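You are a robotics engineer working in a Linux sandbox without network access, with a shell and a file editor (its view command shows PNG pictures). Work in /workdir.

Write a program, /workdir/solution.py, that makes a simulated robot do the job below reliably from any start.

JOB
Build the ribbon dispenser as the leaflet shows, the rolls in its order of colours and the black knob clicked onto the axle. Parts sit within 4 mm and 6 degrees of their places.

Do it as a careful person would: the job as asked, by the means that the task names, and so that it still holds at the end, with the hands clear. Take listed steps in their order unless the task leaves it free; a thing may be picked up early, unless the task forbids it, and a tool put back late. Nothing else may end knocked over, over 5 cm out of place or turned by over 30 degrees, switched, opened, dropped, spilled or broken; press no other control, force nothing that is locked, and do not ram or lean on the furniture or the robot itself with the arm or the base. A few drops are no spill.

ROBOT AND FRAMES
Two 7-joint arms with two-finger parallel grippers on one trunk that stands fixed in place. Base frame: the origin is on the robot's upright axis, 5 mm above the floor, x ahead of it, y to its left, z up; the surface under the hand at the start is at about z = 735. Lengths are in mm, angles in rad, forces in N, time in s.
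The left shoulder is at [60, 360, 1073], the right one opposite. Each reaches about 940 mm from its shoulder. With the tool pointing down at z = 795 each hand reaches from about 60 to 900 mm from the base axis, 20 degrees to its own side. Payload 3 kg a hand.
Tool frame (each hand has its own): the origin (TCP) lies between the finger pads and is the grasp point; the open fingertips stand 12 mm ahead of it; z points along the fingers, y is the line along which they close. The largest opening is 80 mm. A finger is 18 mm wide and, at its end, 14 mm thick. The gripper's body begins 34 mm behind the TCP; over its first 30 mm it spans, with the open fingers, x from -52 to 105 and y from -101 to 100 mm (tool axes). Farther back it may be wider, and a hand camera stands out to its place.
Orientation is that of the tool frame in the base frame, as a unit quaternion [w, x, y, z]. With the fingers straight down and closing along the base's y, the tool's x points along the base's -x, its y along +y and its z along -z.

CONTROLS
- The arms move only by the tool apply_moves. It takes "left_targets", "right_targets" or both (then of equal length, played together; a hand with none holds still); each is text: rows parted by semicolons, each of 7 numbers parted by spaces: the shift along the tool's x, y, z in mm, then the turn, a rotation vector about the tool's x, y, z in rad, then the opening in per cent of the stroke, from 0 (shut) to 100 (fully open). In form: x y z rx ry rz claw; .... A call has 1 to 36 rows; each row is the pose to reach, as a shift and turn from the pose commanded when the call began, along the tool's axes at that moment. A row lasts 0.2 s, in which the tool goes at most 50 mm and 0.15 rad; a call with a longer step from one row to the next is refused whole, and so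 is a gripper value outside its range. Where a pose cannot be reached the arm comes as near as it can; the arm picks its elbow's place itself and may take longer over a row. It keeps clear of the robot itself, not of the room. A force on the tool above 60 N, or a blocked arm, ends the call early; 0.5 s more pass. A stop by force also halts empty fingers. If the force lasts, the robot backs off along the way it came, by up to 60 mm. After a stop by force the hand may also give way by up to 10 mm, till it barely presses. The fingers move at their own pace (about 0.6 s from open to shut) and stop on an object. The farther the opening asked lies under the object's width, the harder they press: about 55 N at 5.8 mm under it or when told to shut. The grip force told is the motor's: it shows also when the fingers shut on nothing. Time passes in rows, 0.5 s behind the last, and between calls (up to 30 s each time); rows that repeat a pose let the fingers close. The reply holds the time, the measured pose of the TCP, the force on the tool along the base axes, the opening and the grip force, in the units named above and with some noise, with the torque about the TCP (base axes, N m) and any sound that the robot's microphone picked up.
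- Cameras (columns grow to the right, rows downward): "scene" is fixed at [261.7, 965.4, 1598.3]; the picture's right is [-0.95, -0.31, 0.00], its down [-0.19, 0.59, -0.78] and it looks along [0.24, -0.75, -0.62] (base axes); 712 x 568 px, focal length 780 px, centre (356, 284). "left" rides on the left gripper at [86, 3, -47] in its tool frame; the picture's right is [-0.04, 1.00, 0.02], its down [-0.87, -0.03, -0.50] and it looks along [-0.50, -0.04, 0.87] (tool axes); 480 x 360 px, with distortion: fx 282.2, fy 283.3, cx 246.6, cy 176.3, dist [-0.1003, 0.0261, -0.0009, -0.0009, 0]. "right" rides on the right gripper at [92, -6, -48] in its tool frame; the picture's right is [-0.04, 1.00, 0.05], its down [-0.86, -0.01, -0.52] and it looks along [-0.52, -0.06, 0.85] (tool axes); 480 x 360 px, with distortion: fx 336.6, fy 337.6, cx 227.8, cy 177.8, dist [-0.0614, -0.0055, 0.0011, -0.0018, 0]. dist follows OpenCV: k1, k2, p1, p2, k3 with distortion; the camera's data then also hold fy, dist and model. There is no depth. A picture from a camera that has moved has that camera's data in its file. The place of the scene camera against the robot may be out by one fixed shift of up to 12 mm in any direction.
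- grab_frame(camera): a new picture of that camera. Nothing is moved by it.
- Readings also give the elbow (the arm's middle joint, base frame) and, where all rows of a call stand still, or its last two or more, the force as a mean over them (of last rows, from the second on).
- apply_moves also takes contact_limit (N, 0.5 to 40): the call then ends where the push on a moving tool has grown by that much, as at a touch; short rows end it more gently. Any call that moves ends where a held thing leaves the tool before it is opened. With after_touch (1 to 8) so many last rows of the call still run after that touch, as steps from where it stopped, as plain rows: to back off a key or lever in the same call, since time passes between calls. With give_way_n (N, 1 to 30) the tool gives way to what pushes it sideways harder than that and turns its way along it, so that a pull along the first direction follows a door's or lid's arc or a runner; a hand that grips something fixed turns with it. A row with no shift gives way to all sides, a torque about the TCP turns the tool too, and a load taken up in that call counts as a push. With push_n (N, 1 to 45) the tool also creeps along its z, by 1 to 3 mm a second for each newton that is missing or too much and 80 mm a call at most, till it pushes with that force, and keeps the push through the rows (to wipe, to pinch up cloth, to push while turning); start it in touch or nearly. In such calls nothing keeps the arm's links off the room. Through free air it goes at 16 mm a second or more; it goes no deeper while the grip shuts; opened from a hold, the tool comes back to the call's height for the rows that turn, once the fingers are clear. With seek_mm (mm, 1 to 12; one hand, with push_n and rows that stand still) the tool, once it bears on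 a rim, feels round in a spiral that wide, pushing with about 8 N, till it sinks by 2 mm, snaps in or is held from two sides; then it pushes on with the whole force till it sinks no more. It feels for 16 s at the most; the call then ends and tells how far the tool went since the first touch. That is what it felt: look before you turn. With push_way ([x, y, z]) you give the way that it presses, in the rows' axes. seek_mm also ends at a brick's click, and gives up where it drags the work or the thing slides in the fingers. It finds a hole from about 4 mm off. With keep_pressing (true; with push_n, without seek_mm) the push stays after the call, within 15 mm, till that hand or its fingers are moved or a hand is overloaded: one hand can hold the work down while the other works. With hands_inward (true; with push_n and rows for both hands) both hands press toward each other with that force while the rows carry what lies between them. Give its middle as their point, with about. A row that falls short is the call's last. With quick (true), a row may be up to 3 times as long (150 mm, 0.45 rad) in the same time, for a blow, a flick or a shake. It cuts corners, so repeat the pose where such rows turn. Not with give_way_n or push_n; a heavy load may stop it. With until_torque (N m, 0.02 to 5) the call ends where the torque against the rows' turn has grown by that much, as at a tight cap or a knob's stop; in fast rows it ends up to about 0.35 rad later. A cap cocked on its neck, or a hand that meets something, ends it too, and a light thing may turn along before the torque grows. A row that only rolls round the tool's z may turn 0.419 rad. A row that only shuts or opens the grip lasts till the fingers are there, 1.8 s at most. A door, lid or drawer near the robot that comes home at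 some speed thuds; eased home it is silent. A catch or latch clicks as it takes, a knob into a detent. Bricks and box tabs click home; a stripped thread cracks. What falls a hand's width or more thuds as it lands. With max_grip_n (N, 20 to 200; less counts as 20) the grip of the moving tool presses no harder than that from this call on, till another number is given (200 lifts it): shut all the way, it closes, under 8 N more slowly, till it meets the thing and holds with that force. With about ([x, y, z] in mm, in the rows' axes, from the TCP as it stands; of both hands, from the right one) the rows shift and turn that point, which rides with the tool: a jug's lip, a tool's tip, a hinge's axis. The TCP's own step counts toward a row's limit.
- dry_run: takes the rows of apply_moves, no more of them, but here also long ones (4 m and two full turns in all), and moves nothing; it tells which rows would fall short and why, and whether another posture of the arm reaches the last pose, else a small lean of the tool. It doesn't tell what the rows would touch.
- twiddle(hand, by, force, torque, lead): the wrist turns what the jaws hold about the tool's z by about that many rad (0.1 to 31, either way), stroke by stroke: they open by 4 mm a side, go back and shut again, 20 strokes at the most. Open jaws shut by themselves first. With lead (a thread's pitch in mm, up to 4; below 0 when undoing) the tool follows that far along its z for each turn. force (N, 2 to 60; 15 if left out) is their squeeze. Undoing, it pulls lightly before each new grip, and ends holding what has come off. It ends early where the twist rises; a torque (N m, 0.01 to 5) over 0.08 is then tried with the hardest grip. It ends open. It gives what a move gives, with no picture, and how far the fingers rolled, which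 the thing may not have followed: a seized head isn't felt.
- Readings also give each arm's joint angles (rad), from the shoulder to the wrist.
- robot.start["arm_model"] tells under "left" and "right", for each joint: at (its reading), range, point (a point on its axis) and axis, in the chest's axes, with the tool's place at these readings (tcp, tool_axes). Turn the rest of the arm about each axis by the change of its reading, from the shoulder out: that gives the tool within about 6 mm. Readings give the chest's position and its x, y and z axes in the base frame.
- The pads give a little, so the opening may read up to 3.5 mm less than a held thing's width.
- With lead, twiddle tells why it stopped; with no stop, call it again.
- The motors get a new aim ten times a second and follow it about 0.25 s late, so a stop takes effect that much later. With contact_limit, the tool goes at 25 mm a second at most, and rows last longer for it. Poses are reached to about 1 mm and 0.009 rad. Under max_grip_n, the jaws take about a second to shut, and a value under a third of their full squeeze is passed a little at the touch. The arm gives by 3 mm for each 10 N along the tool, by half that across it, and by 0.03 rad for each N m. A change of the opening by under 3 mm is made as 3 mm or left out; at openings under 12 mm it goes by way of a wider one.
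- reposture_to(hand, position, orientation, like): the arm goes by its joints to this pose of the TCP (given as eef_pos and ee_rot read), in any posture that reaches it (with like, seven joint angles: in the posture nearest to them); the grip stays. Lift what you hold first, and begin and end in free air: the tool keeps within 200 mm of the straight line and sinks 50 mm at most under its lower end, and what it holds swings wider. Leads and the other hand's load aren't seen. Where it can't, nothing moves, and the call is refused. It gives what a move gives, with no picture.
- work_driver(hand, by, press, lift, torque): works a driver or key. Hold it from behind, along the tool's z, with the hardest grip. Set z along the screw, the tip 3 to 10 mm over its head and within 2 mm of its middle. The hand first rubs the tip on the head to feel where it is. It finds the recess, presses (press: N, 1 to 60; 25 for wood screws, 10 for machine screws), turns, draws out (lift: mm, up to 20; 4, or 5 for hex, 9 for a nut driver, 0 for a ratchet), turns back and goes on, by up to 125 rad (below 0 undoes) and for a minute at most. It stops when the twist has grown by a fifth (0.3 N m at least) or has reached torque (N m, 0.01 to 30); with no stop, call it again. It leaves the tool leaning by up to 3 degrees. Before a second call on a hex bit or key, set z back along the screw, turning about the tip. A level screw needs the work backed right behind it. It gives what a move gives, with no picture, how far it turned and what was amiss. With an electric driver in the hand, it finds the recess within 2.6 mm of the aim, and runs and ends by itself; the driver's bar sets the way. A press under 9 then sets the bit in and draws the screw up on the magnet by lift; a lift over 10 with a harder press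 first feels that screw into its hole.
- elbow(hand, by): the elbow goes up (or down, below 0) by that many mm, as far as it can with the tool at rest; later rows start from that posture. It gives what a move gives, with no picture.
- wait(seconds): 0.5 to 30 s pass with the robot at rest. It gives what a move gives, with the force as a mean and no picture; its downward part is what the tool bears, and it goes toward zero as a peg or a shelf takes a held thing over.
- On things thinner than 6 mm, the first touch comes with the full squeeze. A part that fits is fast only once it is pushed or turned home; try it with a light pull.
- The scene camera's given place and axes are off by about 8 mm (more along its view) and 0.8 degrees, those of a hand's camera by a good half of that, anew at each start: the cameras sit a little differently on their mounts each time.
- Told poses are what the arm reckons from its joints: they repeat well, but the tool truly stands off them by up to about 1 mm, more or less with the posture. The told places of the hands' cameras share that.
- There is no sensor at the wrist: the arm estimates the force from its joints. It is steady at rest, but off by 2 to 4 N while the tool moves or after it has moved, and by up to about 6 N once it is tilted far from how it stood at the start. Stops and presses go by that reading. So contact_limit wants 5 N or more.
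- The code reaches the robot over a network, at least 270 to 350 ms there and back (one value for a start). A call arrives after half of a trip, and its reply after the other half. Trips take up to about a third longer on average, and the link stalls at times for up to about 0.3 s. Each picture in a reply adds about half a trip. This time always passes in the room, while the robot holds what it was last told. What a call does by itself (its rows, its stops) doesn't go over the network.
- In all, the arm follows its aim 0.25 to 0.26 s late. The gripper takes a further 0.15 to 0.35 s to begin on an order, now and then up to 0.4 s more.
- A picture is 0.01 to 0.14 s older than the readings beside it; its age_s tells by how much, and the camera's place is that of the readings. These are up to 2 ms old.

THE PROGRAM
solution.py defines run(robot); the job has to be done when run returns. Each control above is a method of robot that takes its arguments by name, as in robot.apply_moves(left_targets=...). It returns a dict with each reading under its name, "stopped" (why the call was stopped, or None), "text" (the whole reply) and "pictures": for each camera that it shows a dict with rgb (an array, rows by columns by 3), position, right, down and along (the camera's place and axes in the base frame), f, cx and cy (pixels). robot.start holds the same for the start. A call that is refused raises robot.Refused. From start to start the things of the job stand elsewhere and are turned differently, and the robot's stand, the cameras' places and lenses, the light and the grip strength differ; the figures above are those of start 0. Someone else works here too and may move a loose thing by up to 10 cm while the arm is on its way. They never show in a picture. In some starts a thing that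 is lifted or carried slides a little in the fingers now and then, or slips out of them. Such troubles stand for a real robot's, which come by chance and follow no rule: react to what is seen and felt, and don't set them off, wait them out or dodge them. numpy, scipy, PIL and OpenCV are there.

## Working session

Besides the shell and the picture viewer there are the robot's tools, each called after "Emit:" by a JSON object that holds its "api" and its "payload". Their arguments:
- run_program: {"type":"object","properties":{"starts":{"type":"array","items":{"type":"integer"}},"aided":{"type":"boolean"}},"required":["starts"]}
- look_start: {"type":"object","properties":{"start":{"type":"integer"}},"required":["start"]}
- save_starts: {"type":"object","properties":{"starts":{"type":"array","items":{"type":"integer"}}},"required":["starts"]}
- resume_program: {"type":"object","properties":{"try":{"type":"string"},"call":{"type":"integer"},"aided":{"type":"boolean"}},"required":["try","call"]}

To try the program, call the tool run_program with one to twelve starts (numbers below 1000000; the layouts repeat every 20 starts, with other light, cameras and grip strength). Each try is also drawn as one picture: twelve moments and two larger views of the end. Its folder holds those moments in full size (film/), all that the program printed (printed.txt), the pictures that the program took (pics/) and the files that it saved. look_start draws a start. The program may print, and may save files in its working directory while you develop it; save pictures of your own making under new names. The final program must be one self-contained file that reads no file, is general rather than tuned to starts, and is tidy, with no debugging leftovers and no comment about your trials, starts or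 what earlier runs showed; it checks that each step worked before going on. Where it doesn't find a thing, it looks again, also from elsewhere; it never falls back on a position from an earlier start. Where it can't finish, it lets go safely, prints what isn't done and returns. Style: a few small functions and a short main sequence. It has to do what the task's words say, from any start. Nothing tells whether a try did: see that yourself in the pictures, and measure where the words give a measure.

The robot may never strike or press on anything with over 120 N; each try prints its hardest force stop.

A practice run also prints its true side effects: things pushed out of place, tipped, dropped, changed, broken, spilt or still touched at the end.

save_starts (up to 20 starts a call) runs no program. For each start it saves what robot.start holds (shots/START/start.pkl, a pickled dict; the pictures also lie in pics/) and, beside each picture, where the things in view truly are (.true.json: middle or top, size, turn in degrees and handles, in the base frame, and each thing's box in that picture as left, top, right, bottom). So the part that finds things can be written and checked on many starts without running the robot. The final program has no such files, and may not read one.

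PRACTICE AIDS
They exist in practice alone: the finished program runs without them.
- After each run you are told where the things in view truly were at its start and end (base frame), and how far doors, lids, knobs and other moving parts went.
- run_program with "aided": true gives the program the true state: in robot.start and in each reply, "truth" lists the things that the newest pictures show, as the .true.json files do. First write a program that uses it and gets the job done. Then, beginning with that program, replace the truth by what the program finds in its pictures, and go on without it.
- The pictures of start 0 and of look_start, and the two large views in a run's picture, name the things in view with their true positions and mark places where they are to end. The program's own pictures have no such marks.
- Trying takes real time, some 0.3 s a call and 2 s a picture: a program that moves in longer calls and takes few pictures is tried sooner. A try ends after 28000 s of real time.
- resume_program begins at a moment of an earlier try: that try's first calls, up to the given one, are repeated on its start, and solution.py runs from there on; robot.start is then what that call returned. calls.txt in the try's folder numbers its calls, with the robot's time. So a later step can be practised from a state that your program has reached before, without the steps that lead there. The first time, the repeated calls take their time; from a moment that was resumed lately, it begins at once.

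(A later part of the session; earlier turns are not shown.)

```bash
cd /workdir && cat src/40_parts.py src/50_arm.py
```

```text
# ---------------------------------------------------------------- parts and how they can be held

PLAY = 13.0
SPINS = [turn(X, angle) for angle in range(0, 360, 15)]
HALF_TURN = turn(Z, 180)


@functools.lru_cache(maxsize=None)
def hand_points(width):
    """Points on the gripper as it closes on a thing of this width; the corners come first."""
    wide, shut = hand_shape(width + PLAY), hand_shape(width)
    lattice = np.mgrid[-52:111:4.5, -101:102:4.5, -58:10:4.5].reshape(3, -1).T
    skin = lattice[np.abs(wide.depth(lattice) - 2.25) < 2.25]
    return np.float32(np.vstack([wide.corners, wide.edges[::3, :3], shut.edges[shut.edges[:, 2] > 9, :3], skin]))


def grasps(width, points, yaws, leans, skews=(0,)):
    """Tool poses in a part's frame, with the width to close on and a cost that prefers the first points."""
    return [(shift(*point) @ turn(X, skew) @ aimed(yaw, lean), width, 0.7 * rank + abs(skew) / 10)
            for (rank, point), yaw, lean, skew in itertools.product(enumerate(points), yaws, leans, skews)]


class Fixture(Body):
    """One of the large things that stand level on the table."""

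    rests, leeway = (SAME,), LEVEL

    def __init__(self, name, shape, guess):
        super().__init__(shape, shift(*guess))
        self.name = name


class Part(Body):
    """A part of the kit.

    rests: the ways it can lie, the usual one first. twins: the turns that leave it looking the same.
    tipping: how far it may be tilted when it is let go. seat: its pose in the dispenser.
    way_in and lead: along which direction of the dispenser it is put in, and from how far off.
    """

    rests, leeway, twins, tipping, way_in, lead = (SAME,), LOOSE, (SAME,), 0, -Z, 0

    def __init__(self, name, shape, scale, holds, seat=(0, 0, 0)):
        super().__init__(shape.scaled(scale))
        self.name, self.seat, self.lead = name, shift(*np.multiply(seat, scale)), self.lead * scale
        self.points, self.round = np.float32(self.shape.edges[:, :3]), len(self.twins) >= len(SPINS)
        holds = [(frame(pose[:3, :3], scale * pose[:3, 3]), round(scale * width), cost) for pose, width, cost in holds]
        self.grasps = [g for g in holds if self.shape.depth(carry(g[0], hand_points(g[1] + 4))).max() < -1]

    def settle(self):
        """Take out a tilt that is too small to tell, and the meaningless spin of a round part."""
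        axes = self.pose[:3, :3]
        upright = axes[:, np.argmax(np.abs(axes[2]))]
        tilt = np.cross(upright, Z) * np.sign(upright[2])
        if np.ptp(np.cross(tilt, self.corners)[:, 2]) < 4:
            axes = Rotation.from_rotvec(tilt).as_matrix() @ axes
        if self.round and abs(axes[2, 0]) < 0.99:
            level = unit(np.cross(Z, axes[:, 0]))
            axes = np.c_[axes[:, 0], level, np.cross(axes[:, 0], level)]
        self.pose = frame(axes, self.pose[:3, 3])


class Base(Part):
    leeway = LEVEL

    def __init__(self, scale):
        holds = grasps(59.8, [(0, 0, z) for z in (23, 25, 27)], (0, 180), range(-30, 31, 15))
        super().__init__("base", base_shape(), scale, holds)


class Cheek(Part):
    rests, twins, lead = (SAME, turn(Y, 90), turn(X, 90)), (SAME, HALF_TURN), 18

    def __init__(self, scale, end):
        holds = (grasps(9.8, [(0, 0, 22), (0, -14, 24), (0, 14, 24)], (-90, 90), range(-45, 46, 15))
                 + grasps(55.8, [(0, 0, 22), (-10, 0, 20), (10, 0, 20)], (0, 180), range(-60, 61, 15)))
        seat = (end * SLOT_X, 0, FLOOR_Z + CHEEK_HEIGHT / 2)
        super().__init__("left cheek" if end < 0 else "right cheek", cheek_shape(), scale, holds, seat)


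class Roll(Part):
    rests, twins, tipping, lead = (SAME, turn(Y, 90)), SPINS + [HALF_TURN @ spin for spin in SPINS], 8, 30

    def __init__(self, scale, colour, pocket):
        leans = (-64, -45, -35, -25, -17, 0, 17, 25, 35, 45, 64)
        holds = grasps(50, [(0, 0, 2), (0, 0, 5), (-6, 0, 2), (6, 0, 2)], [0], leans)
        seat = ((pocket - 2.5) * PITCH, 0, AXLE_Z)
        super().__init__(list(HUES)[colour] + " roll", roll_shape(colour), scale, holds, seat)


class Axle(Part):
    twins, way_in, lead = SPINS, -X, 206

    def __init__(self, scale):
        holds = (grasps(22, [(98, 0, z) for z in (0, 2, 4, 6)], (0, 180), (-25, -12, 0, 15, 25, 40))
                 + grasps(8, [(x, 0, z) for z in (3, 6, 8) for x in (10, 40, 70, -20)], (0, 180), (-20, 0, 20)))
        super().__init__("axle", axle_shape(), scale, holds, (0.7, 0, AXLE_Z))


class Knob(Part):
    rests, twins, tipping, way_in, lead = (turn(Y, 90), SAME, turn(Y, -90)), SPINS, 17, X, 22

    def __init__(self, scale):
        points = [(-4, 0, 0), (-4, 0, 2.5), (-4, 0, 5), (-7.5, 0, 0), (-7.5, 0, 3), (7.5, 0, 3)]
        holds = grasps(22, points, (0, 180), (-75, -60, -42, -25, 0, 25, 35, 45, 65, 90))
        super().__init__("knob", knob_shape(), scale, holds, (-100.2, 0, AXLE_Z))


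class Rail(Part):
    rests, twins, lead = (SAME, turn(X, 90)), (SAME, HALF_TURN, turn(X, 180), turn(Y, 180)), 20

    def __init__(self, scale):
        points = [(x, 0, z) for z in (3, 6, 9) for x in (0, -25, 25, -55, 55, -88, 88)]
        holds = grasps(21.8, points, [0], (0, -20, 20), (0, -12, 12))
        super().__init__("rail", rail_shape(), scale, holds, (0, 0, FLOOR_Z + CHEEK_HEIGHT + 5.9))


# ---------------------------------------------------------------- arms

STROKE = 80.0
ROW_MM, ROW_DEGREES, MOST_ROWS = 42.0, 7.5, 23


class Trouble(Exception):
    """A step did not work."""


class Arm:
    def __init__(self, robot, side):
        self.robot, self.side = robot, side
        self.sign = 1 if side == "left" else -1
        chest = frame(np.transpose(robot.start["chest axes"]), robot.start["chest position"])
        self.shoulder = carry(chest, [60, 360 * self.sign, 0])
        self.home = shift(450, 430 * self.sign, 1100) @ aimed(0, 5)
        self.read(robot.start)
        self.aim, self.opening, self.missed, self.posture = self.pose, STROKE, [], None
        self.camera = Camera(inv(self.pose) @ told_pose(robot.start["pictures"][side]))

    def read(self, reply):
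        w, x, y, z = reply[self.side + "_ee_rot"]
        self.pose = frame(Rotation.from_quat([x, y, z, w]).as_matrix(), reply[self.side + "_eef_pos"])
        self.width = reply[self.side + "_grip_width"]
        self.joints, self.reply = reply[self.side + "_joint angles"], reply

    def hand(self, margin=0):
        return Body(hand_shape(round(self.width), margin), self.pose)

    def wrist(self, poses):
        """The wrist's distance and bearing from the shoulder, and its roll off the middle of its range."""
        across, closing, along, place = np.moveaxis(poses[..., :3, :], -1, 0)
        flange = place - 207 * along - self.shoulder
        forearm = unit(flange * [1, 1, 0]) - 0.45 * Z
        offset = unit(np.cross(along, np.cross(forearm, along)))
        roll = np.degrees(np.arctan2(-(offset * closing).sum(-1), -(offset * across).sum(-1))) + 45 * self.sign
        return np.linalg.norm(flange - 88 * offset, axis=-1), heading(flange), (roll + 180) % 360 - 180

    def strain(self, poses):
        """How awkward poses are for this arm; infinite where they are out of its reach."""
        distance, _, roll = self.wrist(poses)
        strain = 3 * ramp(distance, 660, 715) + 3 * ramp(distance, 310, 235) + 3 * ramp(np.abs(roll), 100, 160)
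        beyond = (distance > 715) | (distance < 235) | (np.abs(roll) > 160)
        for missed in self.missed:
            beyond |= np.all(np.linalg.norm(poses - missed, axis=-2) < [0.15, 0.15, 0.15, 40], axis=-1)
        return np.where(beyond, np.inf, strain)

    def coordinates(self, pose):
        """Place, swing and spin of a pose; straight lines in these keep the wrist within its range."""
        axis = np.cross(-Z, pose[:3, 2])
        swing = unit(axis) * np.arctan2(np.linalg.norm(axis), -pose[2, 2])
        spin = heading(Rotation.from_rotvec(-swing).apply(-pose[:3, 0]))
        _, bearing, roll = self.wrist(pose)
        spin += 360 * round((bearing + roll - 45 * self.sign - spin) / 360)
        return np.r_[pose[:3, 3], swing, spin]

    def way(self, targets, stride):
        """Poses, a row apart, that lead through the targets."""
        poses, stops = [], [self.coordinates(pose) for pose in (self.aim, *targets)]
        for a, b in zip(stops, stops[1:]):
            degrees = np.degrees(np.linalg.norm((b - a)[3:6])) + abs((b - a)[6])
            count = int(max(np.linalg.norm((b - a)[:3]) / ROW_MM, degrees / ROW_DEGREES) / stride) + 1
            poses += [twist(c[:6]) @ aimed(c[6]) for c in np.linspace(a, b, count + 1)[1:]]
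        return poses

    def rows(self, poses):
        rows = np.array([[*between(self.aim, pose), 100 * self.opening / STROKE] for pose in poses])
        for before, spin in zip(rows[:, 3:6], rows[1:, 3:6]):
            if np.linalg.norm(spin - before) > np.pi:
                spin -= 2 * np.pi * unit(spin)
        return {self.side + "_targets": "; ".join(" ".join("%.5f" % v for v in row) for row in rows)}

    def reaches(self, *targets):
        try:
            return "every row is in reach" in self.robot.dry_run(**self.rows(self.way(targets, 7)))["text"]
        except self.robot.Refused:
            return False

    def send(self, poses, **options):
        """Play rows; true if all of them ran."""
        self.read(self.robot.apply_moves(**self.rows(poses), **options))
        whole = not self.reply["stopped"] and "out of reach" not in self.reply["text"]
        self.aim = poses[-1] if whole and "push_n" not in options else self.pose
        return whole

    def move(self, *targets, stride=1.0, **options):
        poses = self.way(targets, stride)
        return all(self.send(poses[i:i + MOST_ROWS], **options) for i in range(0, len(poses), MOST_ROWS))

    def go(self, *targets, **options):
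        if not self.move(*targets, **options):
            raise Trouble(f"the {self.side} arm did not get there: {self.reply['stopped'] or 'out of reach'}")

    def grip(self, opening):
        self.opening = float(np.clip(opening, 0, STROKE))
        self.send([self.aim] * 2)

    def relax(self):
        """Take up the usual posture at home again, if the elbow has wandered from it."""
        self.posture = self.posture or list(self.joints)
        if np.abs(np.subtract(self.joints, self.posture)).max() > 0.35:
            orientation = np.roll(Rotation.from_matrix(self.home[:3, :3]).as_quat(), 1).tolist()
            with contextlib.suppress(self.robot.Refused):
                self.read(self.robot.reposture_to(hand=self.side, position=self.home[:3, 3].tolist(),
                                                  orientation=orientation, like=self.posture))
                self.aim = self.pose if self.reply["stopped"] else self.home
```

```bash
cd /workdir && cat src/55_bench.py src/60_survey.py
```

```text
# ---------------------------------------------------------------- moving about over the table

MIDDLE = np.array([680.0, 0.0, 735.0])
HEADROOM = 112.0


class Relief:
    """The height of the things on the table, on a grid of 1 mm."""

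    corner, size = np.array([150, -900]), np.array([1200, 1800])

    def __init__(self, bodies, floor):
        self.heights = np.full(self.size, floor, np.float32)
        for body in bodies:
            for planes, corners in zip(body.shape.planes, np.split(body.corners, body.shape.breaks)):
                self.add(planes @ inv(body.pose), corners[:, :2] - self.corner)

    def add(self, planes, corners):
        (x0, y0), (x1, y1) = np.clip([corners.min(0), corners.max(0) + 1], 0, self.size).astype(int)
        cells = np.moveaxis(np.mgrid[x0:x1, y0:y1], 0, 2) + self.corner
        slope = planes[:, 2] + 1e-9
        crossing = -(cells @ planes[:, :2].T + planes[:, 3]) / slope
        top, bottom = crossing[..., slope > 0].min(2), crossing[..., slope < 0].max(2)
        self.heights[x0:x1, y0:y1] = np.maximum(self.heights[x0:x1, y0:y1], top * (top > bottom))

    def grown(self, margin):
        new = copy.copy(self)
        new.heights = (cv2.dilate if margin > 0 else cv2.erode)(self.heights, np.ones([2 * abs(margin) + 1] * 2))
        return new

    def roomy(self):
        return self.grown(3)

    def wide(self):
        return self.grown(10)

    def lean(self):
        return self.grown(-3)

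    def gaps(self, poses, points):
        """How high points are above the relief, for each of many poses."""
        x, y, z = (np.float32(poses[:, k, :3]) @ points.T + np.float32(poses[:, k, 3:]) for k in range(3))
        cells = [np.clip(v + (0.5 - c), 0, n - 1).astype(np.int32) for v, c, n in zip((x, y), self.corner, self.size)]
        return z - self.heights[tuple(cells)]

    def misfit(self, poses, shape, slack):
        """By how much more than the slack a shape would float above the relief or, below 0, be sunk in it."""
        points = np.vstack([shape.samples(50)[:, :3], shape.samples(9)[:, :3] / 4])
        sunk = np.minimum(self.lean.gaps(poses, points).min(1) + slack, 0)
        return sunk + np.maximum(self.roomy.gaps(poses, points).min(1) - slack - 40, 0)

    def clears(self, poses, points, least=0.0):
        clear = np.ones(len(poses), bool)
        for some in np.split(points, range(80, len(points), 400)):
            clear[clear] = self.gaps(poses[clear], some).min(1) >= least
        return clear


class Bench:
    """The two arms and what is known of the things before them."""

    def __init__(self, robot):
        self.robot = robot
        self.arms = self.left, self.right = Arm(robot, "left"), Arm(robot, "right")
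        self.things, self.table = [], MIDDLE[2]

    def other(self, arm):
        return self.right if arm is self.left else self.left

    def load(self, arm):
        return next((thing for thing in self.things if thing.holder is arm), None)

    def besides(self, *bodies):
        return [thing for thing in self.things if thing not in bodies and thing.holder not in filter(None, bodies)]

    def relief(self, part):
        return Relief(self.besides(part), self.table)

    def airspace(self, arm):
        """What an arm has to stay above on its way: the level of all parts, the leaflet, the other hand."""
        tall = [thing for thing in self.besides(self.load(arm)) if thing.corners[:, 2].max() > self.table + HEADROOM]
        return Relief(tall + [self.other(arm).hand()], self.table + HEADROOM).grown(22)

    def bulk(self, arm):
        """Points on an arm's hand and on what it holds."""
        part = self.load(arm)
        points = hand_shape(STROKE).edges[::8, :3]
        return np.float32(np.vstack([points, carry(part.offset, part.points[::3])]) if part else points)

    def above(self, pose, height=130):
        return shift(z=max(0, self.table + height - pose[2, 3])) @ pose

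    def travel(self, arm, target, *onward):
        """Take an arm up, across and down to a pose, provided that it can also go on from there."""
        for way in itertools.islice(self.routes(arm, target), 3):
            if arm.reaches(*way, *onward):
                return arm.go(*way)
        arm.missed += [target, *onward]
        raise Trouble(f"the {arm.side} arm found no way")

    def routes(self, arm, target):
        """The lowest clear way to a pose, then ways that swing nearer to the robot."""
        airspace, bulk = self.airspace(arm), self.bulk(arm)
        for back in (0, 120, 240):
            for height in (130, 160, 200, 260, 340):
                up, over = self.above(arm.aim, height), self.above(target, height)
                way = [up, *[shift(-back * ramp(pose[0, 3], 350, 750)) @ pose for pose in (up, over) if back], over]
                if airspace.clears(np.array(arm.way(way, 0.5)[len(arm.way([up], 0.5)):]), bulk).all():
                    yield way + [target]
                    break

    def park(self, *arms):
        for arm in arms:
            if gap(arm.aim, arm.home)[0] > 5:
                arm.move(*next(self.routes(arm, arm.home), [self.above(arm.aim, 300)]))
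                if arm.pose[2, 3] > self.table + HEADROOM + 70:
                    arm.relax()

    def picture(self, arm):
        picture = self.robot.grab_frame(camera=arm.side)["pictures"][arm.side]
        return View(picture, arm.camera, [arm.hand(3), self.other(arm).hand(3)])

    def look(self, arm, point, directions, distance=170, past=()):
        """Take a picture of a point, as nearly as can be along one of the directions and past the given bodies."""
        turns = [aimed(yaw, lean) for yaw in range(0, 360, 15) for lean in (-40, -28, -15, 0, 15, 30)]
        aims = [inv(shift(*carry(arm.camera.mount, np.array([0, -0.1, 1]) * (distance + more))))
                for more in (0, 40, 90, 150, 250)]
        poses = (shift(*point) @ np.array(turns)[:, None] @ np.array(aims)).reshape(-1, 4, 4)
        sights = point - (poses @ arm.camera.mount)[:, :3, 3]
        cost = (arm.strain(poses) + np.linalg.norm(sights, axis=1) / 60
                + 3 * np.arccos(0.999 * (unit(sights) @ unit(np.array(directions)).T).max(1))
                + 10 * sum(body.hides(point, point - sights) for body in past)
                + 20 * ramp(arm.sign * (poses[:, 1] - self.other(arm).pose[1]) @ [0, 0, -180, 1], 280, 200))
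        cost[~self.airspace(arm).clears(poses, self.bulk(arm), 5)] = np.inf
        for choice in np.argsort(cost)[:min(6, np.isfinite(cost).sum())]:
            with contextlib.suppress(Trouble):
                self.travel(arm, poses[choice])
                return self.picture(arm)
        raise Trouble(f"the {arm.side} arm found no place to look from")

    def look_around(self, arm, point, yaws, distance, past=()):
        """Pictures of a point from several sides; the yaws count from the arm's bearing to it."""
        self.park(self.other(arm))
        bearing = heading(point - arm.shoulder)
        return [self.look(arm, point, [aimed(bearing + yaw, -27)[:3, 2]], distance, past) for yaw in yaws]

    def nearest(self, point):
        return min(self.arms, key=lambda arm: np.linalg.norm(point - arm.shoulder) + 1000 * bool(self.load(arm)))


# ---------------------------------------------------------------- finding things

OVERVIEWS = ((450, 430, 1100, 5), (640, 380, 1060, 10), (640, 110, 1060, 10), (560, 60, 1060, -25), (450, 110, 1100, 5))
PRINTED_ROLLS = np.linspace([(26.5, 208.5, 0), (26.5, 77.5, 0)], [(70.8, 198.7, 0), (71, 66.5, 0)], 6)


def sweep(bench, aside=0):
    """Pictures of the whole table from high above."""
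    views = []
    bench.park(*bench.arms)
    for arm in bench.arms:
        for x, y, z, lean in () if bench.load(arm) else OVERVIEWS:
            arm.go(shift(x - aside / 2, (y + aside) * arm.sign, z) @ aimed(-arm.sign * aside / 4, lean))
            views.append(bench.picture(arm))
        arm.go(arm.home)
    return views


def find(bench, body, views, radius, rests=(SAME,), heights=(0, 6, 6, 12)):
    """Search the views for a body within a radius of where it was thought to be; true if the match is sound."""
    count, random = int(np.clip(0.7 * radius ** 2 * len(rests), 3000, 150000)), np.random.default_rng(0)
    ground, before = Relief(bench.besides(body), bench.table + min(heights)), body.pose
    seeds = np.array(rests)[random.integers(len(rests), size=count)]
    seeds[:, :3, :3] = Rotation.from_rotvec(random.uniform(0, 2 * np.pi, (count, 1)) * Z).as_matrix() @ seeds[:, :3, :3]
    seeds[:, :2, 3] = before[:2, 3] + random.uniform(-radius, radius, (count, 2))
    seeds[:, 2, 3] = bench.table + random.choice(heights, count) - (seeds[:, 2, :3] @ body.shape.corners.T).min(1)
    seeds[:, 2, 3] -= ground.misfit(seeds, body.shape, 11)
    for view in views:
        view.explain(bench.besides(body))
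    locate(body, seeds, views, body.leeway, bench.things, ground)
    sound = body.support > 0.58 and body.support * body.score > 0.14
    log("find", body, sound, radius, views)
    if not sound:
        body.pose = before
    elif body not in bench.things:
        bench.things.append(body)
    return sound


def find_fixture(bench, body, views, heights=(0,)):
    """Find one of the large things, looking again from elsewhere if need be."""
    for aside in (0, 60, 120):
        if find(bench, body, sweep(bench, aside) if aside else views, 300 + aside, heights=heights):
            return body
    raise Trouble(f"the {body.name} was not found")


def measure_base(bench, views):
    """Find the base and the leaflet; the base tells the table's height, the kit's size and the cameras' errors."""
    scale = 0.96
    rough = find_fixture(bench, Fixture("base", base_shape().scaled(scale), MIDDLE), views, range(-15, 25))
    bench.table, centre = rough.pose[2, 3], rough.pose[:3, 3]
    bench.leaflet = find_fixture(bench, Fixture("leaflet", leaflet_shape(), MIDDLE + 300 * X), views[3::5], (-12, -6, 0, 6))
    close = [view for arm in bench.arms for view in bench.look_around(arm, centre, (-90, -40, 0, 40, 90), 170)]
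    bench.scale = scale * calibrate(rough, [view for view in views if view.shows(centre)] + close)
    bench.base = bench.things[0] = Base(bench.scale)
    bench.base.pose, bench.table = rough.pose, rough.pose[2, 3]


def survey(bench):
    """Find the things on the table; returns the parts in the order in which the leaflet adds them."""
    views = sweep(bench)
    measure_base(bench, views)
    scale = bench.scale
    bench.boards = [find_fixture(bench, Fixture("board", shape.scaled(scale), MIDDLE + 300 * side * Y), views)
                    for shape, side in ((roll_board_shape(), 1), (parts_board_shape(), -1))]
    rolls = [Roll(scale, colour, pocket) for pocket, colour in enumerate(read_leaflet(bench, views))]
    cheeks, rest = [Cheek(scale, end) for end in BOTH], [Axle(scale), Knob(scale), Rail(scale)]
    for board, parts in zip(bench.boards, (rolls, rest[::-1] + cheeks)):
        find_on_board(bench, board, parts, views)
    return cheeks + rolls + rest


def find_on_board(bench, board, parts, views):
    centre = board.pose[:3, 3]
    views = [view for view in views if view.shows(centre)][:2]
    for yaws in ((-60, 0, 60), (-110, -30, 30, 110)):
        missing = [part for part in parts if part not in bench.things]
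        close = bench.look_around(bench.nearest(centre), centre, yaws, 290) if missing else []
        for part in missing:
            part.holder, part.offset = board, SAME
            if find(bench, part, close + views, 230, part.rests[:1]):
                part.settle()


def read_leaflet(bench, views):
    """The colours of the rolls from left to right, once two close pictures agree on them."""
    fit({bench.leaflet: LOOSE}, views)
    orders = []
    for arm, slant in itertools.chain(zip(bench.arms, (0, 0)), zip(bench.arms, (0.4, -0.4))):
        sheet = bench.leaflet.pose @ SHEET
        bench.park(bench.other(arm))
        view = bench.look(arm, carry(sheet, (50, 160, 0)), [slant * sheet[:3, 0] - sheet[:3, 2]], 270)
        orders.append(printed_order(view, sheet))
        if orders.count(orders[-1]) > 1:
            return orders[-1]
    raise Trouble("the leaflet's order of colours could not be read")


def printed_order(view, sheet):
    readings = []
    for du, dv in itertools.product(range(-3, 4), (-2, 0, 2)):
        pixels = np.float32(view.project(carry(sheet @ shift(du, dv), PRINTED_ROLLS)))
        hue = cv2.cvtColor(cv2.remap(view.image, pixels, None, cv2.INTER_LINEAR), cv2.COLOR_RGB2HSV)[..., 0]
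        misfit = np.transpose([np.minimum(hue_match(hue, name), 60).sum(1) for name in HUES])
        pockets, colours = linear_sum_assignment(misfit)
        readings.append((misfit[pockets, colours].sum(), list(colours)))
    return min(readings)[1]


def seek(bench, part):
    """Find a part anew: where it was thought to be first, then farther and farther off."""
    def pictures(yaws, distance):
        spot = np.r_[part.pose[:2, 3], bench.table + 25]
        return bench.look_around(bench.nearest(spot), spot, yaws, distance)

    for radius in (0, 150, 300, 600):
        if radius:
            views = sweep(bench, radius / 8) if radius > 200 else pictures((-75, 0, 75), 290)
        if not radius or find(bench, part, views, radius, part.rests):
            if find(bench, part, pictures((-50, 50), 180), 25, part.rests):
                return part.settle()
    raise Trouble(f"the {part.name} was not found")


def take_stock(bench):
    """Look over the whole table, and find anew whatever is no longer where it was."""
    views = sweep(bench)
    for thing in bench.besides(bench.base):
        if not thing.held and support(thing, views, bench.things) < 0.45:
            with contextlib.suppress(Trouble):
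                seek(bench, thing) if isinstance(thing, Part) else find_fixture(bench, thing, views)
```

```bash
cd /workdir && cat src/70_plan.py src/80_hand.py src/90_steps.py
```

```text
# ---------------------------------------------------------------- choosing grasps and places

REGRASP = 12.0


def effort(arm, relief, tools, width):
    """What it costs an arm to open or close its hand at each of these poses; infinite where it cannot."""
    lean, tilt = np.degrees(np.arccos(-0.9999 * tools[..., 2, 2])), np.abs(tools[..., 2, 1])
    cost = np.where((lean < 68) & (tilt < 0.55), (lean / 35) ** 2 + 25 * tilt, np.inf)
    cost[cost > cost.min(-1, keepdims=True) + 3] = np.inf
    cost[cost < np.inf] += arm.strain(tools[cost < np.inf])
    for ground, penalty in ((relief, np.inf), (relief.roomy, 2)):
        cost[cost < np.inf] += np.where(ground.clears(tools[cost < np.inf], hand_points(width), 0.6), 0, penalty)
    return cost


def holds(bench, relief, part, poses, grips):
    """For each arm, grasp and pose of a part: the least effort, and the twin of the pose that gives it."""
    alike = poses[..., None, :, :] @ np.array(part.twins)
    costs = np.array([[effort(arm, relief, alike @ grasp, width) + cost for grasp, width, cost in grips]
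                      for arm in bench.arms])
    return costs.min(-1), np.array(part.twins)[costs.argmin(-1)]


def on_table(bench, points):
    """Whether points lie between the things known to stand on the table."""
    standing = np.vstack([body.corners[:, :2] for body in (bench.base, bench.leaflet, *bench.boards)])
    lines = ConvexHull(standing).equations
    return (points[..., :2] @ lines[:, :2].T + lines[:, 2]).max(-1) < -25


def free_places(bench, part, relief, turns, step):
    """Poses in which a part would lie on level ground with room around it."""
    grid = np.mgrid[420:850:step, -450:451:step, 0:1].reshape(3, -1).T
    grid, places = grid[on_table(bench, grid)], []
    for pose in turns:
        poses = np.array([shift(*point) for point in grid]) @ pose
        flat = np.float32(carry(pose, part.points[::3]) * [1, 1, 0] @ pose[:3, :3])
        low, high = -relief.gaps(poses, flat).max(1), -relief.wide.gaps(poses, flat).min(1)
        poses[:, 2, 3] = high - carry(pose, part.shape.corners)[:, 2].min()
        places += list(poses[high - low < 0.5])
    return np.reshape(places, (-1, 4, 4))


def stopovers(bench, part, relief):
    """Places to put a part down for a new grasp; first as it will lie there, then tilted either way."""
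    turns = [turn(Z, yaw) @ rest for yaw in range(0, 360, 30) for rest in part.rests[:2]
             if yaw == 0 or not (part.round and abs(rest[2, 0]) > 0.9)]
    lying = free_places(bench, part, relief, turns, 50)
    lying = lying[np.argsort(np.hypot(lying[:, 0, 3] - 550, lying[:, 1, 3] / 2), kind="stable")[:30 * len(turns)]]
    stops = np.array([lying @ turn(Y, tilt) for tilt in dict.fromkeys((0, -part.tipping, part.tipping))])
    lowest = (stops[..., 2, :3] @ part.shape.corners.T).min(-1)
    stops[..., 2, 3] += lowest[0] - lowest
    return stops


Move = collections.namedtuple("Move", "arm start end width lies")


def plan(bench, part, path, arms):
    """The next move toward having a part in one of the arms, held so that it can follow a path.

    The move ends at the end of the path, or else at a stopover, and then tells how the part lies there.
    """
    relief, held = bench.relief(part), part.held
    grips = part.grasps + [(inv(part.offset), part.width, 0)] if held else part.grasps
    costs, twins = holds(bench, relief, part, np.array([part.pose, *path]), grips)
    if held:
        costs[..., 0] = np.inf
        costs[bench.arms.index(part.holder), -1, 0] = 0
    onward = finish = costs[..., 1:].max(2) + [[0 if arm in arms else np.inf] for arm in bench.arms]
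    if np.isinf(costs[..., 0] + finish).all():
        stops = stopovers(bench, part, relief)
        there, turned = holds(bench, relief, part, stops, grips)
        for _ in range(3):
            via = there + REGRASP + (there[:, :, 0] + onward[..., None]).min((0, 1))
            via[:, :, 1:] += 1
            onward = np.minimum(finish, via.min((2, 3), initial=np.inf))
    choice = cheapest(costs[..., 0] + onward, part)
    arm, (grasp, width, _) = bench.arms[choice[0]], grips[choice[1]]
    start = part.pose @ twins[choice][0] @ grasp
    if finish[choice] < np.inf:
        return Move(arm, start, path[-1] @ twins[choice][-1] @ grasp, width, None)
    stop = cheapest(via[choice], part)
    return Move(arm, start, stops[stop] @ turned[choice][stop] @ grasp, width, stops[0, stop[1]])


def cheapest(costs, part):
    if np.isinf(costs).all():
        raise Trouble(f"no way was found to take the {part.name}")
    return np.unravel_index(np.argmin(costs), costs.shape)


def building_site(bench):
    """Where the base faces the robot, within reach of both hands and with room at its ends."""
    base, relief = bench.base, bench.relief(bench.base)
    sites = free_places(bench, base, relief, [turn(Z, yaw) for yaw in range(-130, -49, 5)], 10)
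    lanes = np.float32([(x, y, 20) for x in range(-170, 350, 6) for y in range(-45, 46, 9)])
    cost = np.abs(heading(sites[:, :3, 0]) + 90) / 15 + 6 * ~relief.clears(sites, lanes)
    for arm in bench.arms:
        far_end = sites[:, :3, 3] + 60 * arm.sign * sites[:, :3, 0]
        cost += (np.maximum(np.linalg.norm((far_end - arm.shoulder)[:, :2], axis=1) - 700, 0) / 50) ** 2
    cost += np.abs(sites[:, 0, 3] - 610) / 70 + ~relief.grown(35).clears(sites, base.points, -1)
    return sites[np.argmin(cost)] if len(sites) else base.pose


# ---------------------------------------------------------------- handling parts

LYING = np.array([5, 5, 0.3, 0.003, 0.003, 0.1])
NUDGED = np.array([3, 3, 0.1, 0.001, 0.001, 0.01])
IN_HAND = np.array([3, 0.5, 3, 0.03, 0.1, 0.03])
SLID = np.array([6, 0, 10, 0, 0.25, 0])
TOUCH = 8


def leeway_of(body, leeway, axes=SAME):
    """A leeway given along other axes, in the body's own."""
    return (np.abs(inv(body.pose) @ axes)[:3, :3] @ leeway.reshape(2, 3).T).T.ravel()


def follow(bench, body, views, leeway):
    """Follow a body that may have been pushed a little; false, and no change, if the views don't show it there."""
    before = body.pose
    fit({body: leeway_of(body, leeway)}, views, bench.things)
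    if body.support < 0.5:
        body.pose = before
    return body.support >= 0.5


def hover(bench, arm, *path):
    bench.travel(arm, bench.above(shift(z=55) @ path[0]), *path)


def pick(bench, part, move):
    """Look at a part once more from above, then take it and lift it."""
    arm, expected = move.arm, part.pose
    bench.park(bench.other(arm))
    arm.opening = STROKE
    hover(bench, arm, move.start)
    views = [bench.picture(arm)]
    if part.holder in bench.boards:
        follow(bench, part.holder, views, NUDGED)
    there = follow(bench, part, views, LYING)
    log("pick", part, gap(expected, part.pose))
    if not there or max(gap(expected, part.pose)) > 5:
        raise Trouble(f"the {part.name} is not where it was seen")
    tool, arm.opening = part.pose @ inv(expected) @ move.start, move.width + PLAY
    arm.go(shift(z=60) @ tool)
    arm.go(tool, contact_limit=TOUCH)
    arm.grip(0)
    if abs(arm.width - move.width) > 4:
        raise Trouble(f"the fingers did not close on the {part.name}")
    part.holder, part.offset, part.width = arm, inv(tool) @ part.pose, round(arm.width)
    arm.go(shift(z=30) @ tool, stride=0.2)


def release(arm, part):
    part.pass_to(None)
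    arm.grip(arm.width + PLAY)
    arm.move(shift(z=40) @ arm.aim, stride=0.3)
    arm.opening = STROKE


def watch_grip(bench, arm, part, views):
    """Measure how a part sits in the fingers now; true if it has not slid far."""
    before, leeway = part.pose, leeway_of(part, IN_HAND, arm.pose)
    slides = np.random.default_rng(0).normal(size=(1500, 6)) * SLID
    slid = Body(part.shape, holder=arm)
    locate(slid, arm.pose @ np.array([twist(six) for six in slides]) @ part.offset, views, leeway, bench.besides(part))
    fit({part: leeway}, views, bench.things)
    log("grip", part, between(before, part.pose), slid.support, slid.score, between(before, slid.pose), arm.width, part.width)
    if slid.support > max(part.support + 0.15, 0.6):
        part.pose = slid.pose
    elif part.support < 0.4:
        part.pose = before
    if abs(arm.width - part.width) > 2.5:
        raise Trouble(f"the {part.name} has slipped in the fingers")
    return max(gap(before, part.pose)) < 4


def pictures_of_held(bench, arm, part):
    """The holding hand's picture; for the long axle also the other hand's, from the side and from above."""
    views = [bench.picture(arm)]
    if isinstance(part, Axle):
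        across, past = arm.pose[:3, 1], [arm.hand(), *bench.besides(part)]
        for ways in ((across, -across), (-Z,)):
            views.append(bench.look(bench.other(arm), carry(part.pose, -70 * X), ways, past=past))
    return views


def fetch(bench, part, path, arms):
    """Bring a part above the start of a path, held by one of the arms so that it can follow it; returns that arm."""
    for _ in range(10):
        move = plan(bench, part, path, arms)
        log("plan", part.name, move)
        arm = move.arm
        if not part.held:
            pick(bench, part, move)
        if move.lies is None:
            part.offset = inv(move.end) @ path[-1]
            hover(bench, arm, path[0] @ inv(part.offset), move.end)
            if watch_grip(bench, arm, part, pictures_of_held(bench, arm, part)):
                return arm
        else:
            hover(bench, arm, move.end)
            if watch_grip(bench, arm, part, [bench.picture(arm)]):
                lay_down(bench, arm, part, move)
    raise Trouble(f"the {part.name} could not be turned into the right grasp")


def lay_down(bench, arm, part, move):
    arm.move(shift(z=-1) @ move.end, contact_limit=TOUCH)
    release(arm, part)
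    part.pose = move.lies
    seek(bench, part)
    if isinstance(part, Knob) and part.pose[:3, 0] @ move.lies[:3, 0] < -0.5:
        part.pose = part.pose @ HALF_TURN


def set_aside(bench, arm, part):
    """Put a part down on a free spot by touch, just as it hangs in the fingers."""
    relief = bench.relief(part)
    tools = free_places(bench, part, relief.grown(15), [frame(part.pose[:3, :3])], 25) @ inv(part.offset)
    costs = effort(arm, relief, tools[:, None], part.width)[:, 0] + np.linalg.norm(tools[:, :3, 3] - MIDDLE, axis=1) / 100
    tool = tools[cheapest(costs, part)]
    hover(bench, arm, tool)
    arm.move(shift(z=-10) @ tool, contact_limit=TOUCH)
    release(arm, part)


def withdraw(bench, arm):
    """Lift a hand out from among the things; it keeps only what it is known to hold."""
    part = bench.load(arm)
    if part and arm.width < 2.5:
        part.pass_to(None)
    if not bench.load(arm):
        arm.grip(arm.width + 8)
    arm.move(bench.above(arm.aim), stride=0.3)
    if not bench.load(arm):
        arm.opening = STROKE


# ---------------------------------------------------------------- the leaflet's steps

AXLE_SHORT = 15.0
TRIES = 6


def at_seat(bench, part, short):
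    """The pose of a part that is so many mm short of its seat."""
    return bench.base.pose @ shift(*(-short * part.way_in)) @ part.seat


def tool_at(bench, part, short):
    return at_seat(bench, part, short) @ inv(part.offset)


def shortfall(bench, part):
    return -between(at_seat(bench, part, 0), part.pose)[:3] @ part.way_in


def line_up(bench, part, arms, short=0):
    """Fetch a part and hold it just before its way in, measured against the base; returns the arm."""
    path = [at_seat(bench, part, off) for off in np.linspace(part.lead, short, 2 + int(part.lead / 20))]
    arm = fetch(bench, part, path, arms)
    arm.go(tool_at(bench, part, part.lead + 3), contact_limit=TOUCH)
    views = pictures_of_held(bench, arm, part)
    before = bench.base.pose
    if not follow(bench, bench.base, views, LYING):
        raise Trouble("the base is not where it was seen")
    if not watch_grip(bench, arm, part, views):
        raise Trouble(f"the {part.name} has slid in the fingers")
    log("sight", bench.base, between(before, bench.base.pose))
    arm.go(tool_at(bench, part, part.lead - 2), contact_limit=TOUCH)
    return arm


def press(bench, arm, part, force, **options):
    way = (inv(arm.aim) @ bench.base.pose)[:3, :3] @ part.way_in
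    arm.send([arm.aim] * 5, push_n=force, push_way=way.tolist(), **options)
    log("press", between(at_seat(bench, part, 0), part.pose))


def confirm(bench, arm, part, point):
    """Look whether a part sits in its place; from then on it belongs to the base."""
    views, trials = bench.look_around(arm, point, (-40, 40), 170), []
    part.pose = at_seat(bench, part, 0)
    follow(bench, bench.base, views, LYING)
    for short in (0, 4, 8, 12):
        part.pose = at_seat(bench, part, short)
        fit({part: LOOSE / 4}, views, bench.things, (4, 3, 2, 2))
        trials.append((part.support - short / 200, part.pose))
    part.support, part.pose = max(trials, key=lambda trial: trial[0])
    off = between(at_seat(bench, part, 0), part.pose) * [1, 1, 1, not part.round, 1, 1]
    log("check", part, bench.base.support, off, np.array([t[0] for t in trials]), views)
    if part.support < 0.45 or np.linalg.norm(off[:3]) > 3.5 or np.degrees(np.linalg.norm(off[3:])) > 5.5:
        raise Trouble(f"the {part.name} does not sit in its place")
    part.holder, part.offset = bench.base, part.seat


def set_out(bench, base):
    site = building_site(bench)
    arm = fetch(bench, base, [site], bench.arms)
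    arm.move(shift(z=-2) @ site @ inv(base.offset), contact_limit=TOUCH)
    release(arm, base)
    seek(bench, base)


def put_in(bench, part):
    """Lower a cheek into its slot, a roll into its pocket or the rail onto the pins."""
    arm = line_up(bench, part, bench.arms)
    arm.move(tool_at(bench, part, -1), contact_limit=TOUCH)
    log("in", between(at_seat(bench, part, 0), part.pose))
    if shortfall(bench, part) > 5:
        press(bench, arm, part, 12, seek_mm=3)
    if shortfall(bench, part) > 7:
        raise Trouble(f"the {part.name} did not go in")
    release(arm, part)
    confirm(bench, arm, part, part.pose[:3, 3])


def thread(bench, axle):
    """Push the axle through the cheeks and rolls while the left camera watches that the base stays put."""
    arm, base = line_up(bench, axle, [bench.right], AXLE_SHORT), bench.base
    bench.look(bench.left, carry(base.pose, (-70, 0, 20)), [base.pose[:3, 0] - Z])
    for short in (axle.lead - 25, AXLE_SHORT):
        before, went = base.pose, arm.move(tool_at(bench, axle, short), contact_limit=TOUCH)
        seen = follow(bench, base, [bench.picture(bench.left)], LYING)
        log("in", between(at_seat(bench, axle, 0), axle.pose), base, between(before, base.pose))
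        if not (went and seen and shortfall(bench, axle) < short + 3):
            arm.move(shift(*base.pose[:3, 0] * (axle.lead - shortfall(bench, axle))) @ arm.aim, stride=0.3)
            raise Trouble("the axle did not go through")
    release(arm, axle)
    with backing(bench, axle):
        pass
    confirm(bench, arm, axle, carry(at_seat(bench, axle, 0), 90 * X))


@contextlib.contextmanager
def backing(bench, axle):
    """Push the axle's head home with the side of the shut right fingers, and stay behind it meanwhile."""
    arm, behind = bench.right, shift(axle.shape.corners[:, 0].max() + 9, 0, 2) @ aimed(180)
    start, end = (at_seat(bench, axle, short) @ behind for short in (AXLE_SHORT + 10, -1))
    arm.opening = 0
    hover(bench, arm, start, end)
    arm.go(start, contact_limit=TOUCH)
    arm.move(end, contact_limit=TOUCH)
    yield
    arm.go(start, shift(z=50) @ start, stride=0.3)
    arm.opening = STROKE


def click_on(bench, knob):
    """Press the knob onto the axle's tip while the right hand holds against the axle's head."""
    arm = line_up(bench, knob, [bench.left], 2)
    with backing(bench, next(thing for thing in bench.things if isinstance(thing, Axle))):
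        checkpoint(bench)
        arm.move(tool_at(bench, knob, -2), contact_limit=TOUCH)
        log("in", between(at_seat(bench, knob, 0), knob.pose))
        press(bench, arm, knob, 45, seek_mm=3)
        release(arm, knob)
    confirm(bench, arm, knob, knob.pose[:3, 3])


def recover(bench, part, thorough):
    """After a step has failed: get the hands clear and find out anew how things lie."""
    for arm in bench.arms:
        withdraw(bench, arm)
    if part.held and (thorough or abs(part.holder.width - part.width) > 2.5):
        set_aside(bench, part.holder, part)
    if thorough:
        take_stock(bench)
    for thing in dict.fromkeys((bench.base, part)):
        if not thing.held:
            seek(bench, thing)


def persist(step, bench, part):
    for arm in bench.arms:
        arm.missed = []
    for attempt in range(TRIES):
        try:
            if attempt:
                recover(bench, part, thorough=attempt % 2 == 0)
            bench.park(*bench.arms)
            return step(bench, part)
        except (Trouble, bench.robot.Refused) as trouble:
            log("TROUBLE", trouble)
            reason = trouble
    raise Trouble(reason)


def run(robot):
    bench = Bench(robot)
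    parts = bench.parts = survey(bench)
    checkpoint(bench)
    persist(set_out, bench, bench.base)
    for part in parts:
        if part.holder is not bench.base:
            checkpoint(bench)
            persist({Axle: thread, Knob: click_on}.get(type(part), put_in), bench, part)
    bench.park(*bench.arms)
    checkpoint(bench)
```

```bash
cd /workdir && cat dev/debug.py dev/ed.py dev/mk.sh dev/lg.sh dev/lr.sh dev/rv.py dev/res.py dev/common.py; ls dev runs | head -150
```

```text
# ================= development hooks
import pickle, time, os, sys, json
np.set_printoptions(precision=2, suppress=True, linewidth=250)
DBG = dict(calls=0, truth=[], n=0, shots=[], bench=None, clock=0)
def desc(a, T):
    yaw = heading(T[:3, 1]) - 90; l = turn(Z, -yaw) @ T
    return f"{a.side[0]}({T[0,3]:.0f},{T[1,3]:.0f},{T[2,3]:.0f} y{yaw:.0f} l{np.degrees(np.arctan2(l[2,0],-l[0,0])):.0f} d{a.wrist(T)[0]:.0f} r{a.wrist(T)[2]:.0f})"
def fmt(v):
    if isinstance(v, Move): return f"w{v.width} {desc(v.arm,v.start)}>{desc(v.arm,v.end)}" + (" via" if v.lies is not None else "")
    if isinstance(v, Body): return f"{v.name} s{v.support:.2f}" + (f" e{truth_error(v)}" if DBG["truth"] and isinstance(v, Part) else "")
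    if isinstance(v, np.ndarray) and v.shape == (6,): return str(np.r_[v[:3], np.degrees(v[3:])].round(1))
    if isinstance(v, (float, np.floating)): return "%.2f" % v
    if isinstance(v, tuple): return "(" + " ".join(map(fmt, v)) + ")"
    return str(v)
def log(*a):
    if isinstance(a[-1], list) and isinstance(a[-1][0], View):
        b, views, a = a[1], a[-1], a[:-1]
        if a[0] == "find": a += (b.score, b.pose[:3, 3].round(1), b.pose[:3, 0])
        if a[0] != "find" or not a[2] or a[3] not in (230, 300): overlay(a[0] + " " + b.name, [b], [v for v in views if v.shows(b.pose[:3, 3])] or views, DBG["bench"].things)
    with open("log.txt", "a") as f: f.write(f"[{DBG['calls']} {DBG['clock']:.0f}s] " + " ".join(map(fmt, a)) + "\n")
class Spy:
    def __init__(self, robot): self.r = robot; self.start = robot.start; self.Refused = robot.Refused
    def __getattr__(self, name):
        f = getattr(self.r, name)
        def call(**k):
            DBG["calls"] += 1
            r = f(**k)
            DBG["clock"] = r.get("clock", DBG["clock"])
            if name == "grab_frame":
                DBG["truth"] = r.get("truth", []); b = DBG["bench"]
                DBG["shots"].append((DBG["calls"], k["camera"], [(a.pose, a.width) for a in b.arms], DBG["truth"], state(b) if hasattr(b, "parts") else None))
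            elif name == "dry_run":
                if "every row" not in r["text"]: log("   dry:", r["text"][:260].replace("\n", " "))
            else:
                extra = [l for l in r["text"].split("\n") if not l.startswith(("left_", "right_", "clock", "chest", "left joints", "right joints"))]
                if r["stopped"] or "reach" in r["text"] or "sound" in r["text"].lower() or "push_n" in k: log("   move:", {x: y for x, y in k.items() if "targets" not in x and x != "push_way"}, " | ".join(extra).replace("the commanded pose now lies on the row's line, as far along as the tool got", "").replace("the force on the tool changed by as much as was asked", "touch").replace("the commanded pose is now the measured one", "")[:420])
            return r
        return call
_init = Bench.__init__
def _binit(self, robot): _init(self, Spy(robot)); DBG["bench"] = self
Bench.__init__ = _binit
def truth_error(p):
    ts = [t for t in DBG["truth"] if p.name.split()[-1] in t["name"]]
    c = p.corners; own = (p.shape.corners.max(0) + p.shape.corners.min(0)) / 2
    return min((carry(p.pose, own) - t["centre"] for t in ts), key=np.linalg.norm).round(1) if ts else None
def overlay(tag, bodies, views, others):
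    ims = []
    for v in views[:4]:
        im = cv2.resize(np.uint8(np.clip(v.image[..., ::-1] * 190, 0, 255)), None, fx=1.6, fy=1.6, interpolation=cv2.INTER_CUBIC)
        for b in bodies:
            P, _, m, w = sight(b, v, {*bodies, *others} - {b}, 2)
            if len(P):
                for p, e, w1 in zip(v.project(P), m, w): cv2.circle(im, tuple((((p + .5) * 1.6 - .5) * 8).astype(int)), 5, (255, 0, 0) if w1 < .3 else (0, 255, 0) if abs(e) < .8 else (0, 0, 255), -1, cv2.LINE_AA, 3)
        ims.append(im[::-1, ::-1])
    if len(ims) == 3: ims.append(ims[0] * 0)
    DBG["n"] += 1
    if ims: cv2.imwrite(f"f{DBG['calls']:03d}_{tag.replace(' ','_')}.jpg", np.vstack([np.hstack(ims[i:i + 2]) for i in range(0, len(ims), 2)]), [cv2.IMWRITE_JPEG_QUALITY, 80])
_follow = follow
def follow(bench, body, views, leeway):
    r = _follow(bench, body, views, leeway)
    if isinstance(body, Part): overlay("follow " + body.name, [body], views, bench.things)
    return r
_watch = watch_grip
def watch_grip(bench, arm, part, views):
    try: return _watch(bench, arm, part, views)
    finally: overlay("grip " + part.name, [part], views, bench.things)
def state(bench):
    parts = bench.parts
    def who(h): return None if h is None else bench.boards.index(h) if h in bench.boards else getattr(h, "side", "base")
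    return dict(table=bench.table, scale=parts[0].lead / type(parts[0]).lead, order=[list(HUES).index(p.name.split()[0]) for p in parts[2:8]],
              arms=[(a.aim, a.opening, a.camera.error, a.camera.grey, a.camera.mount) for a in bench.arms], posture=[a.posture for a in bench.arms],
              things=[(t.offset, who(t.holder), getattr(t, "width", 0)) for t in [bench.base, bench.leaflet, *bench.boards, *parts]])
def checkpoint(bench):
    bench.robot.wait(seconds=0.5)
    DBG.setdefault("ck", {})[DBG["calls"]] = state(bench); log("checkpoint")

def restore(bench, st):
    s = st["scale"]; bench.table = st["table"]
    for a, (aim, op, err, grey, mount) in zip(bench.arms, st["arms"]): a.aim, a.opening, a.camera.error, a.camera.grey, a.camera.mount = aim, op, err, grey, mount
    bench.base, bench.leaflet, bench.boards = Base(s), Fixture("leaflet", leaflet_shape(), X), [Fixture("board", roll_board_shape().scaled(s), X), Fixture("board", parts_board_shape().scaled(s), X)]
    bench.scale = s
    for a, p in zip(bench.arms, st.get("posture", ())): a.posture = p
    parts = [Cheek(s, -1), Cheek(s, 1), *[Roll(s, c, i) for i, c in enumerate(st["order"])], Axle(s), Knob(s), Rail(s)]
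    bench.things = [bench.base, bench.leaflet, *bench.boards, *parts]
    for t, (off, who, w) in zip(bench.things, st["things"]): t.offset, t.holder, t.width = off, bench.boards[who] if isinstance(who, int) else who and getattr(bench, who), w
    return parts

_run0 = run
def run(robot):
    try: _run0(robot)
    except Exception:
        import traceback; log("CRASH", traceback.format_exc()[-700:]); print("CRASH", traceback.format_exc()[-200:])
    pickle.dump((DBG.get("ck"), DBG["shots"]), open("ck.pkl", "wb")); log("cpu", time.process_time())

def sub(p,a,b,c=1):
    p=__import__('glob').glob(f'/workdir/src/{p}*')[0] if '/' not in p else p
    s=open(p).read(); assert s.count(a)>=1,(p,a); open(p,'w').write(s.replace(a,b) if c==0 else s.replace(a,b,c))
def cut(p,a,b,new):
    p=__import__('glob').glob(f'/workdir/src/{p}*')[0] if '/' not in p else p
    s=open(p).read(); i=s.index(a); j=s.index(b,i+1) if b else len(s); open(p,'w').write(s[:i]+new+s[j:])
#!/bin/bash
cd /workdir; cat src/*.py dev/debug.py "$@" > solution.py; python3 dev/undef.py
#!/bin/bash
# lg.sh run [from-pattern]
sed -n "/${2:-checkpoint}/,\$p" /workdir/runs/$1/log.txt | cut -c1-330 | awk '/dry:/{if(p)next;p=1;print;next}{p=0;print}'
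#!/bin/bash
# lr.sh run from to [width]
awk -v a=$2 -v b=$3 '{n=substr($1,2)+0} /^\[/&&n>=a&&n<=b' /workdir/runs/$1/log.txt | sed 's/the force on the tool changed.*/touch/; s/stopped in row//; s/hand would fall short//' | cut -c1-${4:-200}
exec(open('/workdir/dev/common.py').read())
import json
class R0: start=pickle.load(open('/workdir/shots/0/start.pkl','rb'))
_d=open('/workdir/dev/debug.py').read(); exec(_d[_d.index('def restore'):_d.index('_run0 = run')]); exec(_d[_d.index('def desc'):_d.index('def log')])
def log(*a): print(*map(fmt,a))
class Run:
    def __init__(s,name,call=None):
        s.dir=f'/workdir/runs/{name}'; s.ck,s.shots=pickle.load(open(s.dir+'/ck.pkl','rb'))[:2]
        s.files=[f for f in sorted(glob.glob(s.dir+'/pics/*.png'),key=lambda f:int(f.split('/')[-1].split('_')[0])) if '/000_' not in f]
        s.at(call or min(s.ck))
    def at(s,call):
        s.b=Bench(R0); s.parts=restore(s.b,s.ck[max([k for k in s.ck if k<=call] or [min(s.ck)])]); return s.b
    def views(s,a,b=None):
        out=[]
        for (c,side,hs,*_),f in zip(s.shots,s.files):
            if a<=c<=(b or a):
                assert side in f
                pic=json.load(open(f[:-4]+'.json')); pic['rgb']=cv2.imread(f)[...,::-1]
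                v=View(pic,getattr(s.b,side).camera,[Body(hand_shape(round(w),3),p) for p,w in (hs[::-1] if side=='right' else hs)]); v.rgb,v.call,v.side,v.hs=pic['rgb'],c,side,hs; out.append(v)
        return out
def crop(v,bodies,others,half=30,sc=6,at=None):
    im=draw(v,bodies,sc,others)[::-1,::-1]; raw=draw(v,[],sc)[::-1,::-1]
    c=(v.project(bodies[0].pose[:3,3] if at is None else at)*sc).astype(int); h=half*sc
    cut=lambda m: cv2.getRectSubPix(np.ascontiguousarray(m),(2*h,2*h),(float(c[0]),float(c[1])))[::-1,::-1]
    g=lambda m: np.uint8(255*(m/255.)**0.6)
    return g(cut(im))
# res.py rundir call : build a solution that restores the state at that checkpoint
import sys,pickle,base64,os
ck=pickle.load(open(f'/workdir/runs/{sys.argv[1]}/ck.pkl','rb'))[0]; st=ck[int(sys.argv[2])]
open('/tmp/res_tail.py','w').write(f'''
import base64
_ST = pickle.loads(base64.b64decode({base64.b64encode(pickle.dumps(st))!r}))
survey = lambda bench: restore(bench, _ST)
DBG["calls"] = {sys.argv[2]}
if {int(sys.argv[2])>min(ck) or len(sys.argv)>4}: set_out = lambda *a: None
_run = run
def run(robot):
    robot.start["pictures"] = {{s: dict(right=X, down=Y, along=Z, position=X) for s in ("left", "right")}}
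    _run(robot)
''')
os.system('/workdir/dev/mk.sh '+' '.join(sys.argv[3:4])+' /tmp/res_tail.py')
import glob,pickle,time,sys,os
os.environ['OMP_NUM_THREADS']='1'; os.environ['OPENBLAS_NUM_THREADS']='1'
for f in sorted(glob.glob('/workdir/src/*.py')): exec(compile(open(f).read(),f,'exec'))
cv2.setNumThreads(1)
np.set_printoptions(precision=2,suppress=True,linewidth=200)
def load(path):
    sh,tr=pickle.load(open(path+'/shots.pkl','rb'))
    cams={'left':Camera(None),'right':Camera(None)}; vs=[]
    for tag,side,pic,hs in sh:
        if side=='right': hs=hs[::-1]
        v=View(pic,cams[side],[Body(hand_shape(round(w),3),p) for p,w in hs]); v.tag,v.side,v.rgb=tag,side,pic['rgb']; vs.append(v)
    return vs,tr,cams
def draw(v,bodies,sc=2,others=()):
    im=cv2.resize(np.ascontiguousarray(v.rgb[...,::-1]),None,fx=sc,fy=sc,interpolation=cv2.INTER_CUBIC)
    v.sway=getattr(v,'last_sway',v.sway)
    for b in bodies:
        P,_,m,w=sight(b,v,{*bodies,*others}-{b},2)
        if len(P):
          for p,e,w1 in zip(v.project(P),m,w): cv2.circle(im,tuple((((p+.5)*sc-.5)*8).astype(int)),5,(255,0,0) if w1<.3 else (0,255,0) if abs(e)<.8 else (0,0,255),-1,cv2.LINE_AA,3)
    v.sway=np.zeros(6)
    return np.ascontiguousarray(im[::-1,::-1])
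def tile(ims,nc,path):
    ims=list(ims)
    while len(ims)%nc: ims.append(ims[0]*0)
    cv2.imwrite(path,np.vstack([np.hstack(ims[i:i+nc]) for i in range(0,len(ims),nc)]))
def RUN(s): return f'/workdir/runs/00{8+(int(s)>9)}_start{s}'
def loadc(s):
    path=RUN(s); vs,tr,cams=load(path); sc,bp,er=pickle.load(open(path+'/cal.pkl','rb'))
    for k in cams: cams[k].error=er[k]
    return vs,tr,sc,bp
dev:
a.png
b.png
c.png
common.py
debug.py
ed.py
ex1.py
ex2.py
ex3.py
ex4.py
ex5.py
l0.png
l10.png
lg.sh
lib0.py
lr.sh
m1.py
m2.py
m_left.png
m_right.png
m_scene.png
meas.py
mk.sh
mm.py
mont.py
o1.txt
o2.txt
p.png
par.sh
r.png
res.py
rv.py
shape_old.py
t1.py
t2.py
t3.py
t4.py
t5.py
t6.py
t7.py
t8.py
tab.py
undef.py
v0.py

runs:
002_start1
003_start6
005_start6
006_start6
007_start6
008_start0
008_start1
008_start2
008_start3
008_start4
008_start5
008_start6
008_start7
008_start8
008_start9
009_start10
009_start11
009_start12
009_start13
009_start14
009_start15
009_start16
009_start17
009_start18
009_start19
010_start0
010_start11
011_start0
011_start11
012_start0
012_start11
012_start14
013_start0
013_start11
013_start14
013_start5
014_start14
```

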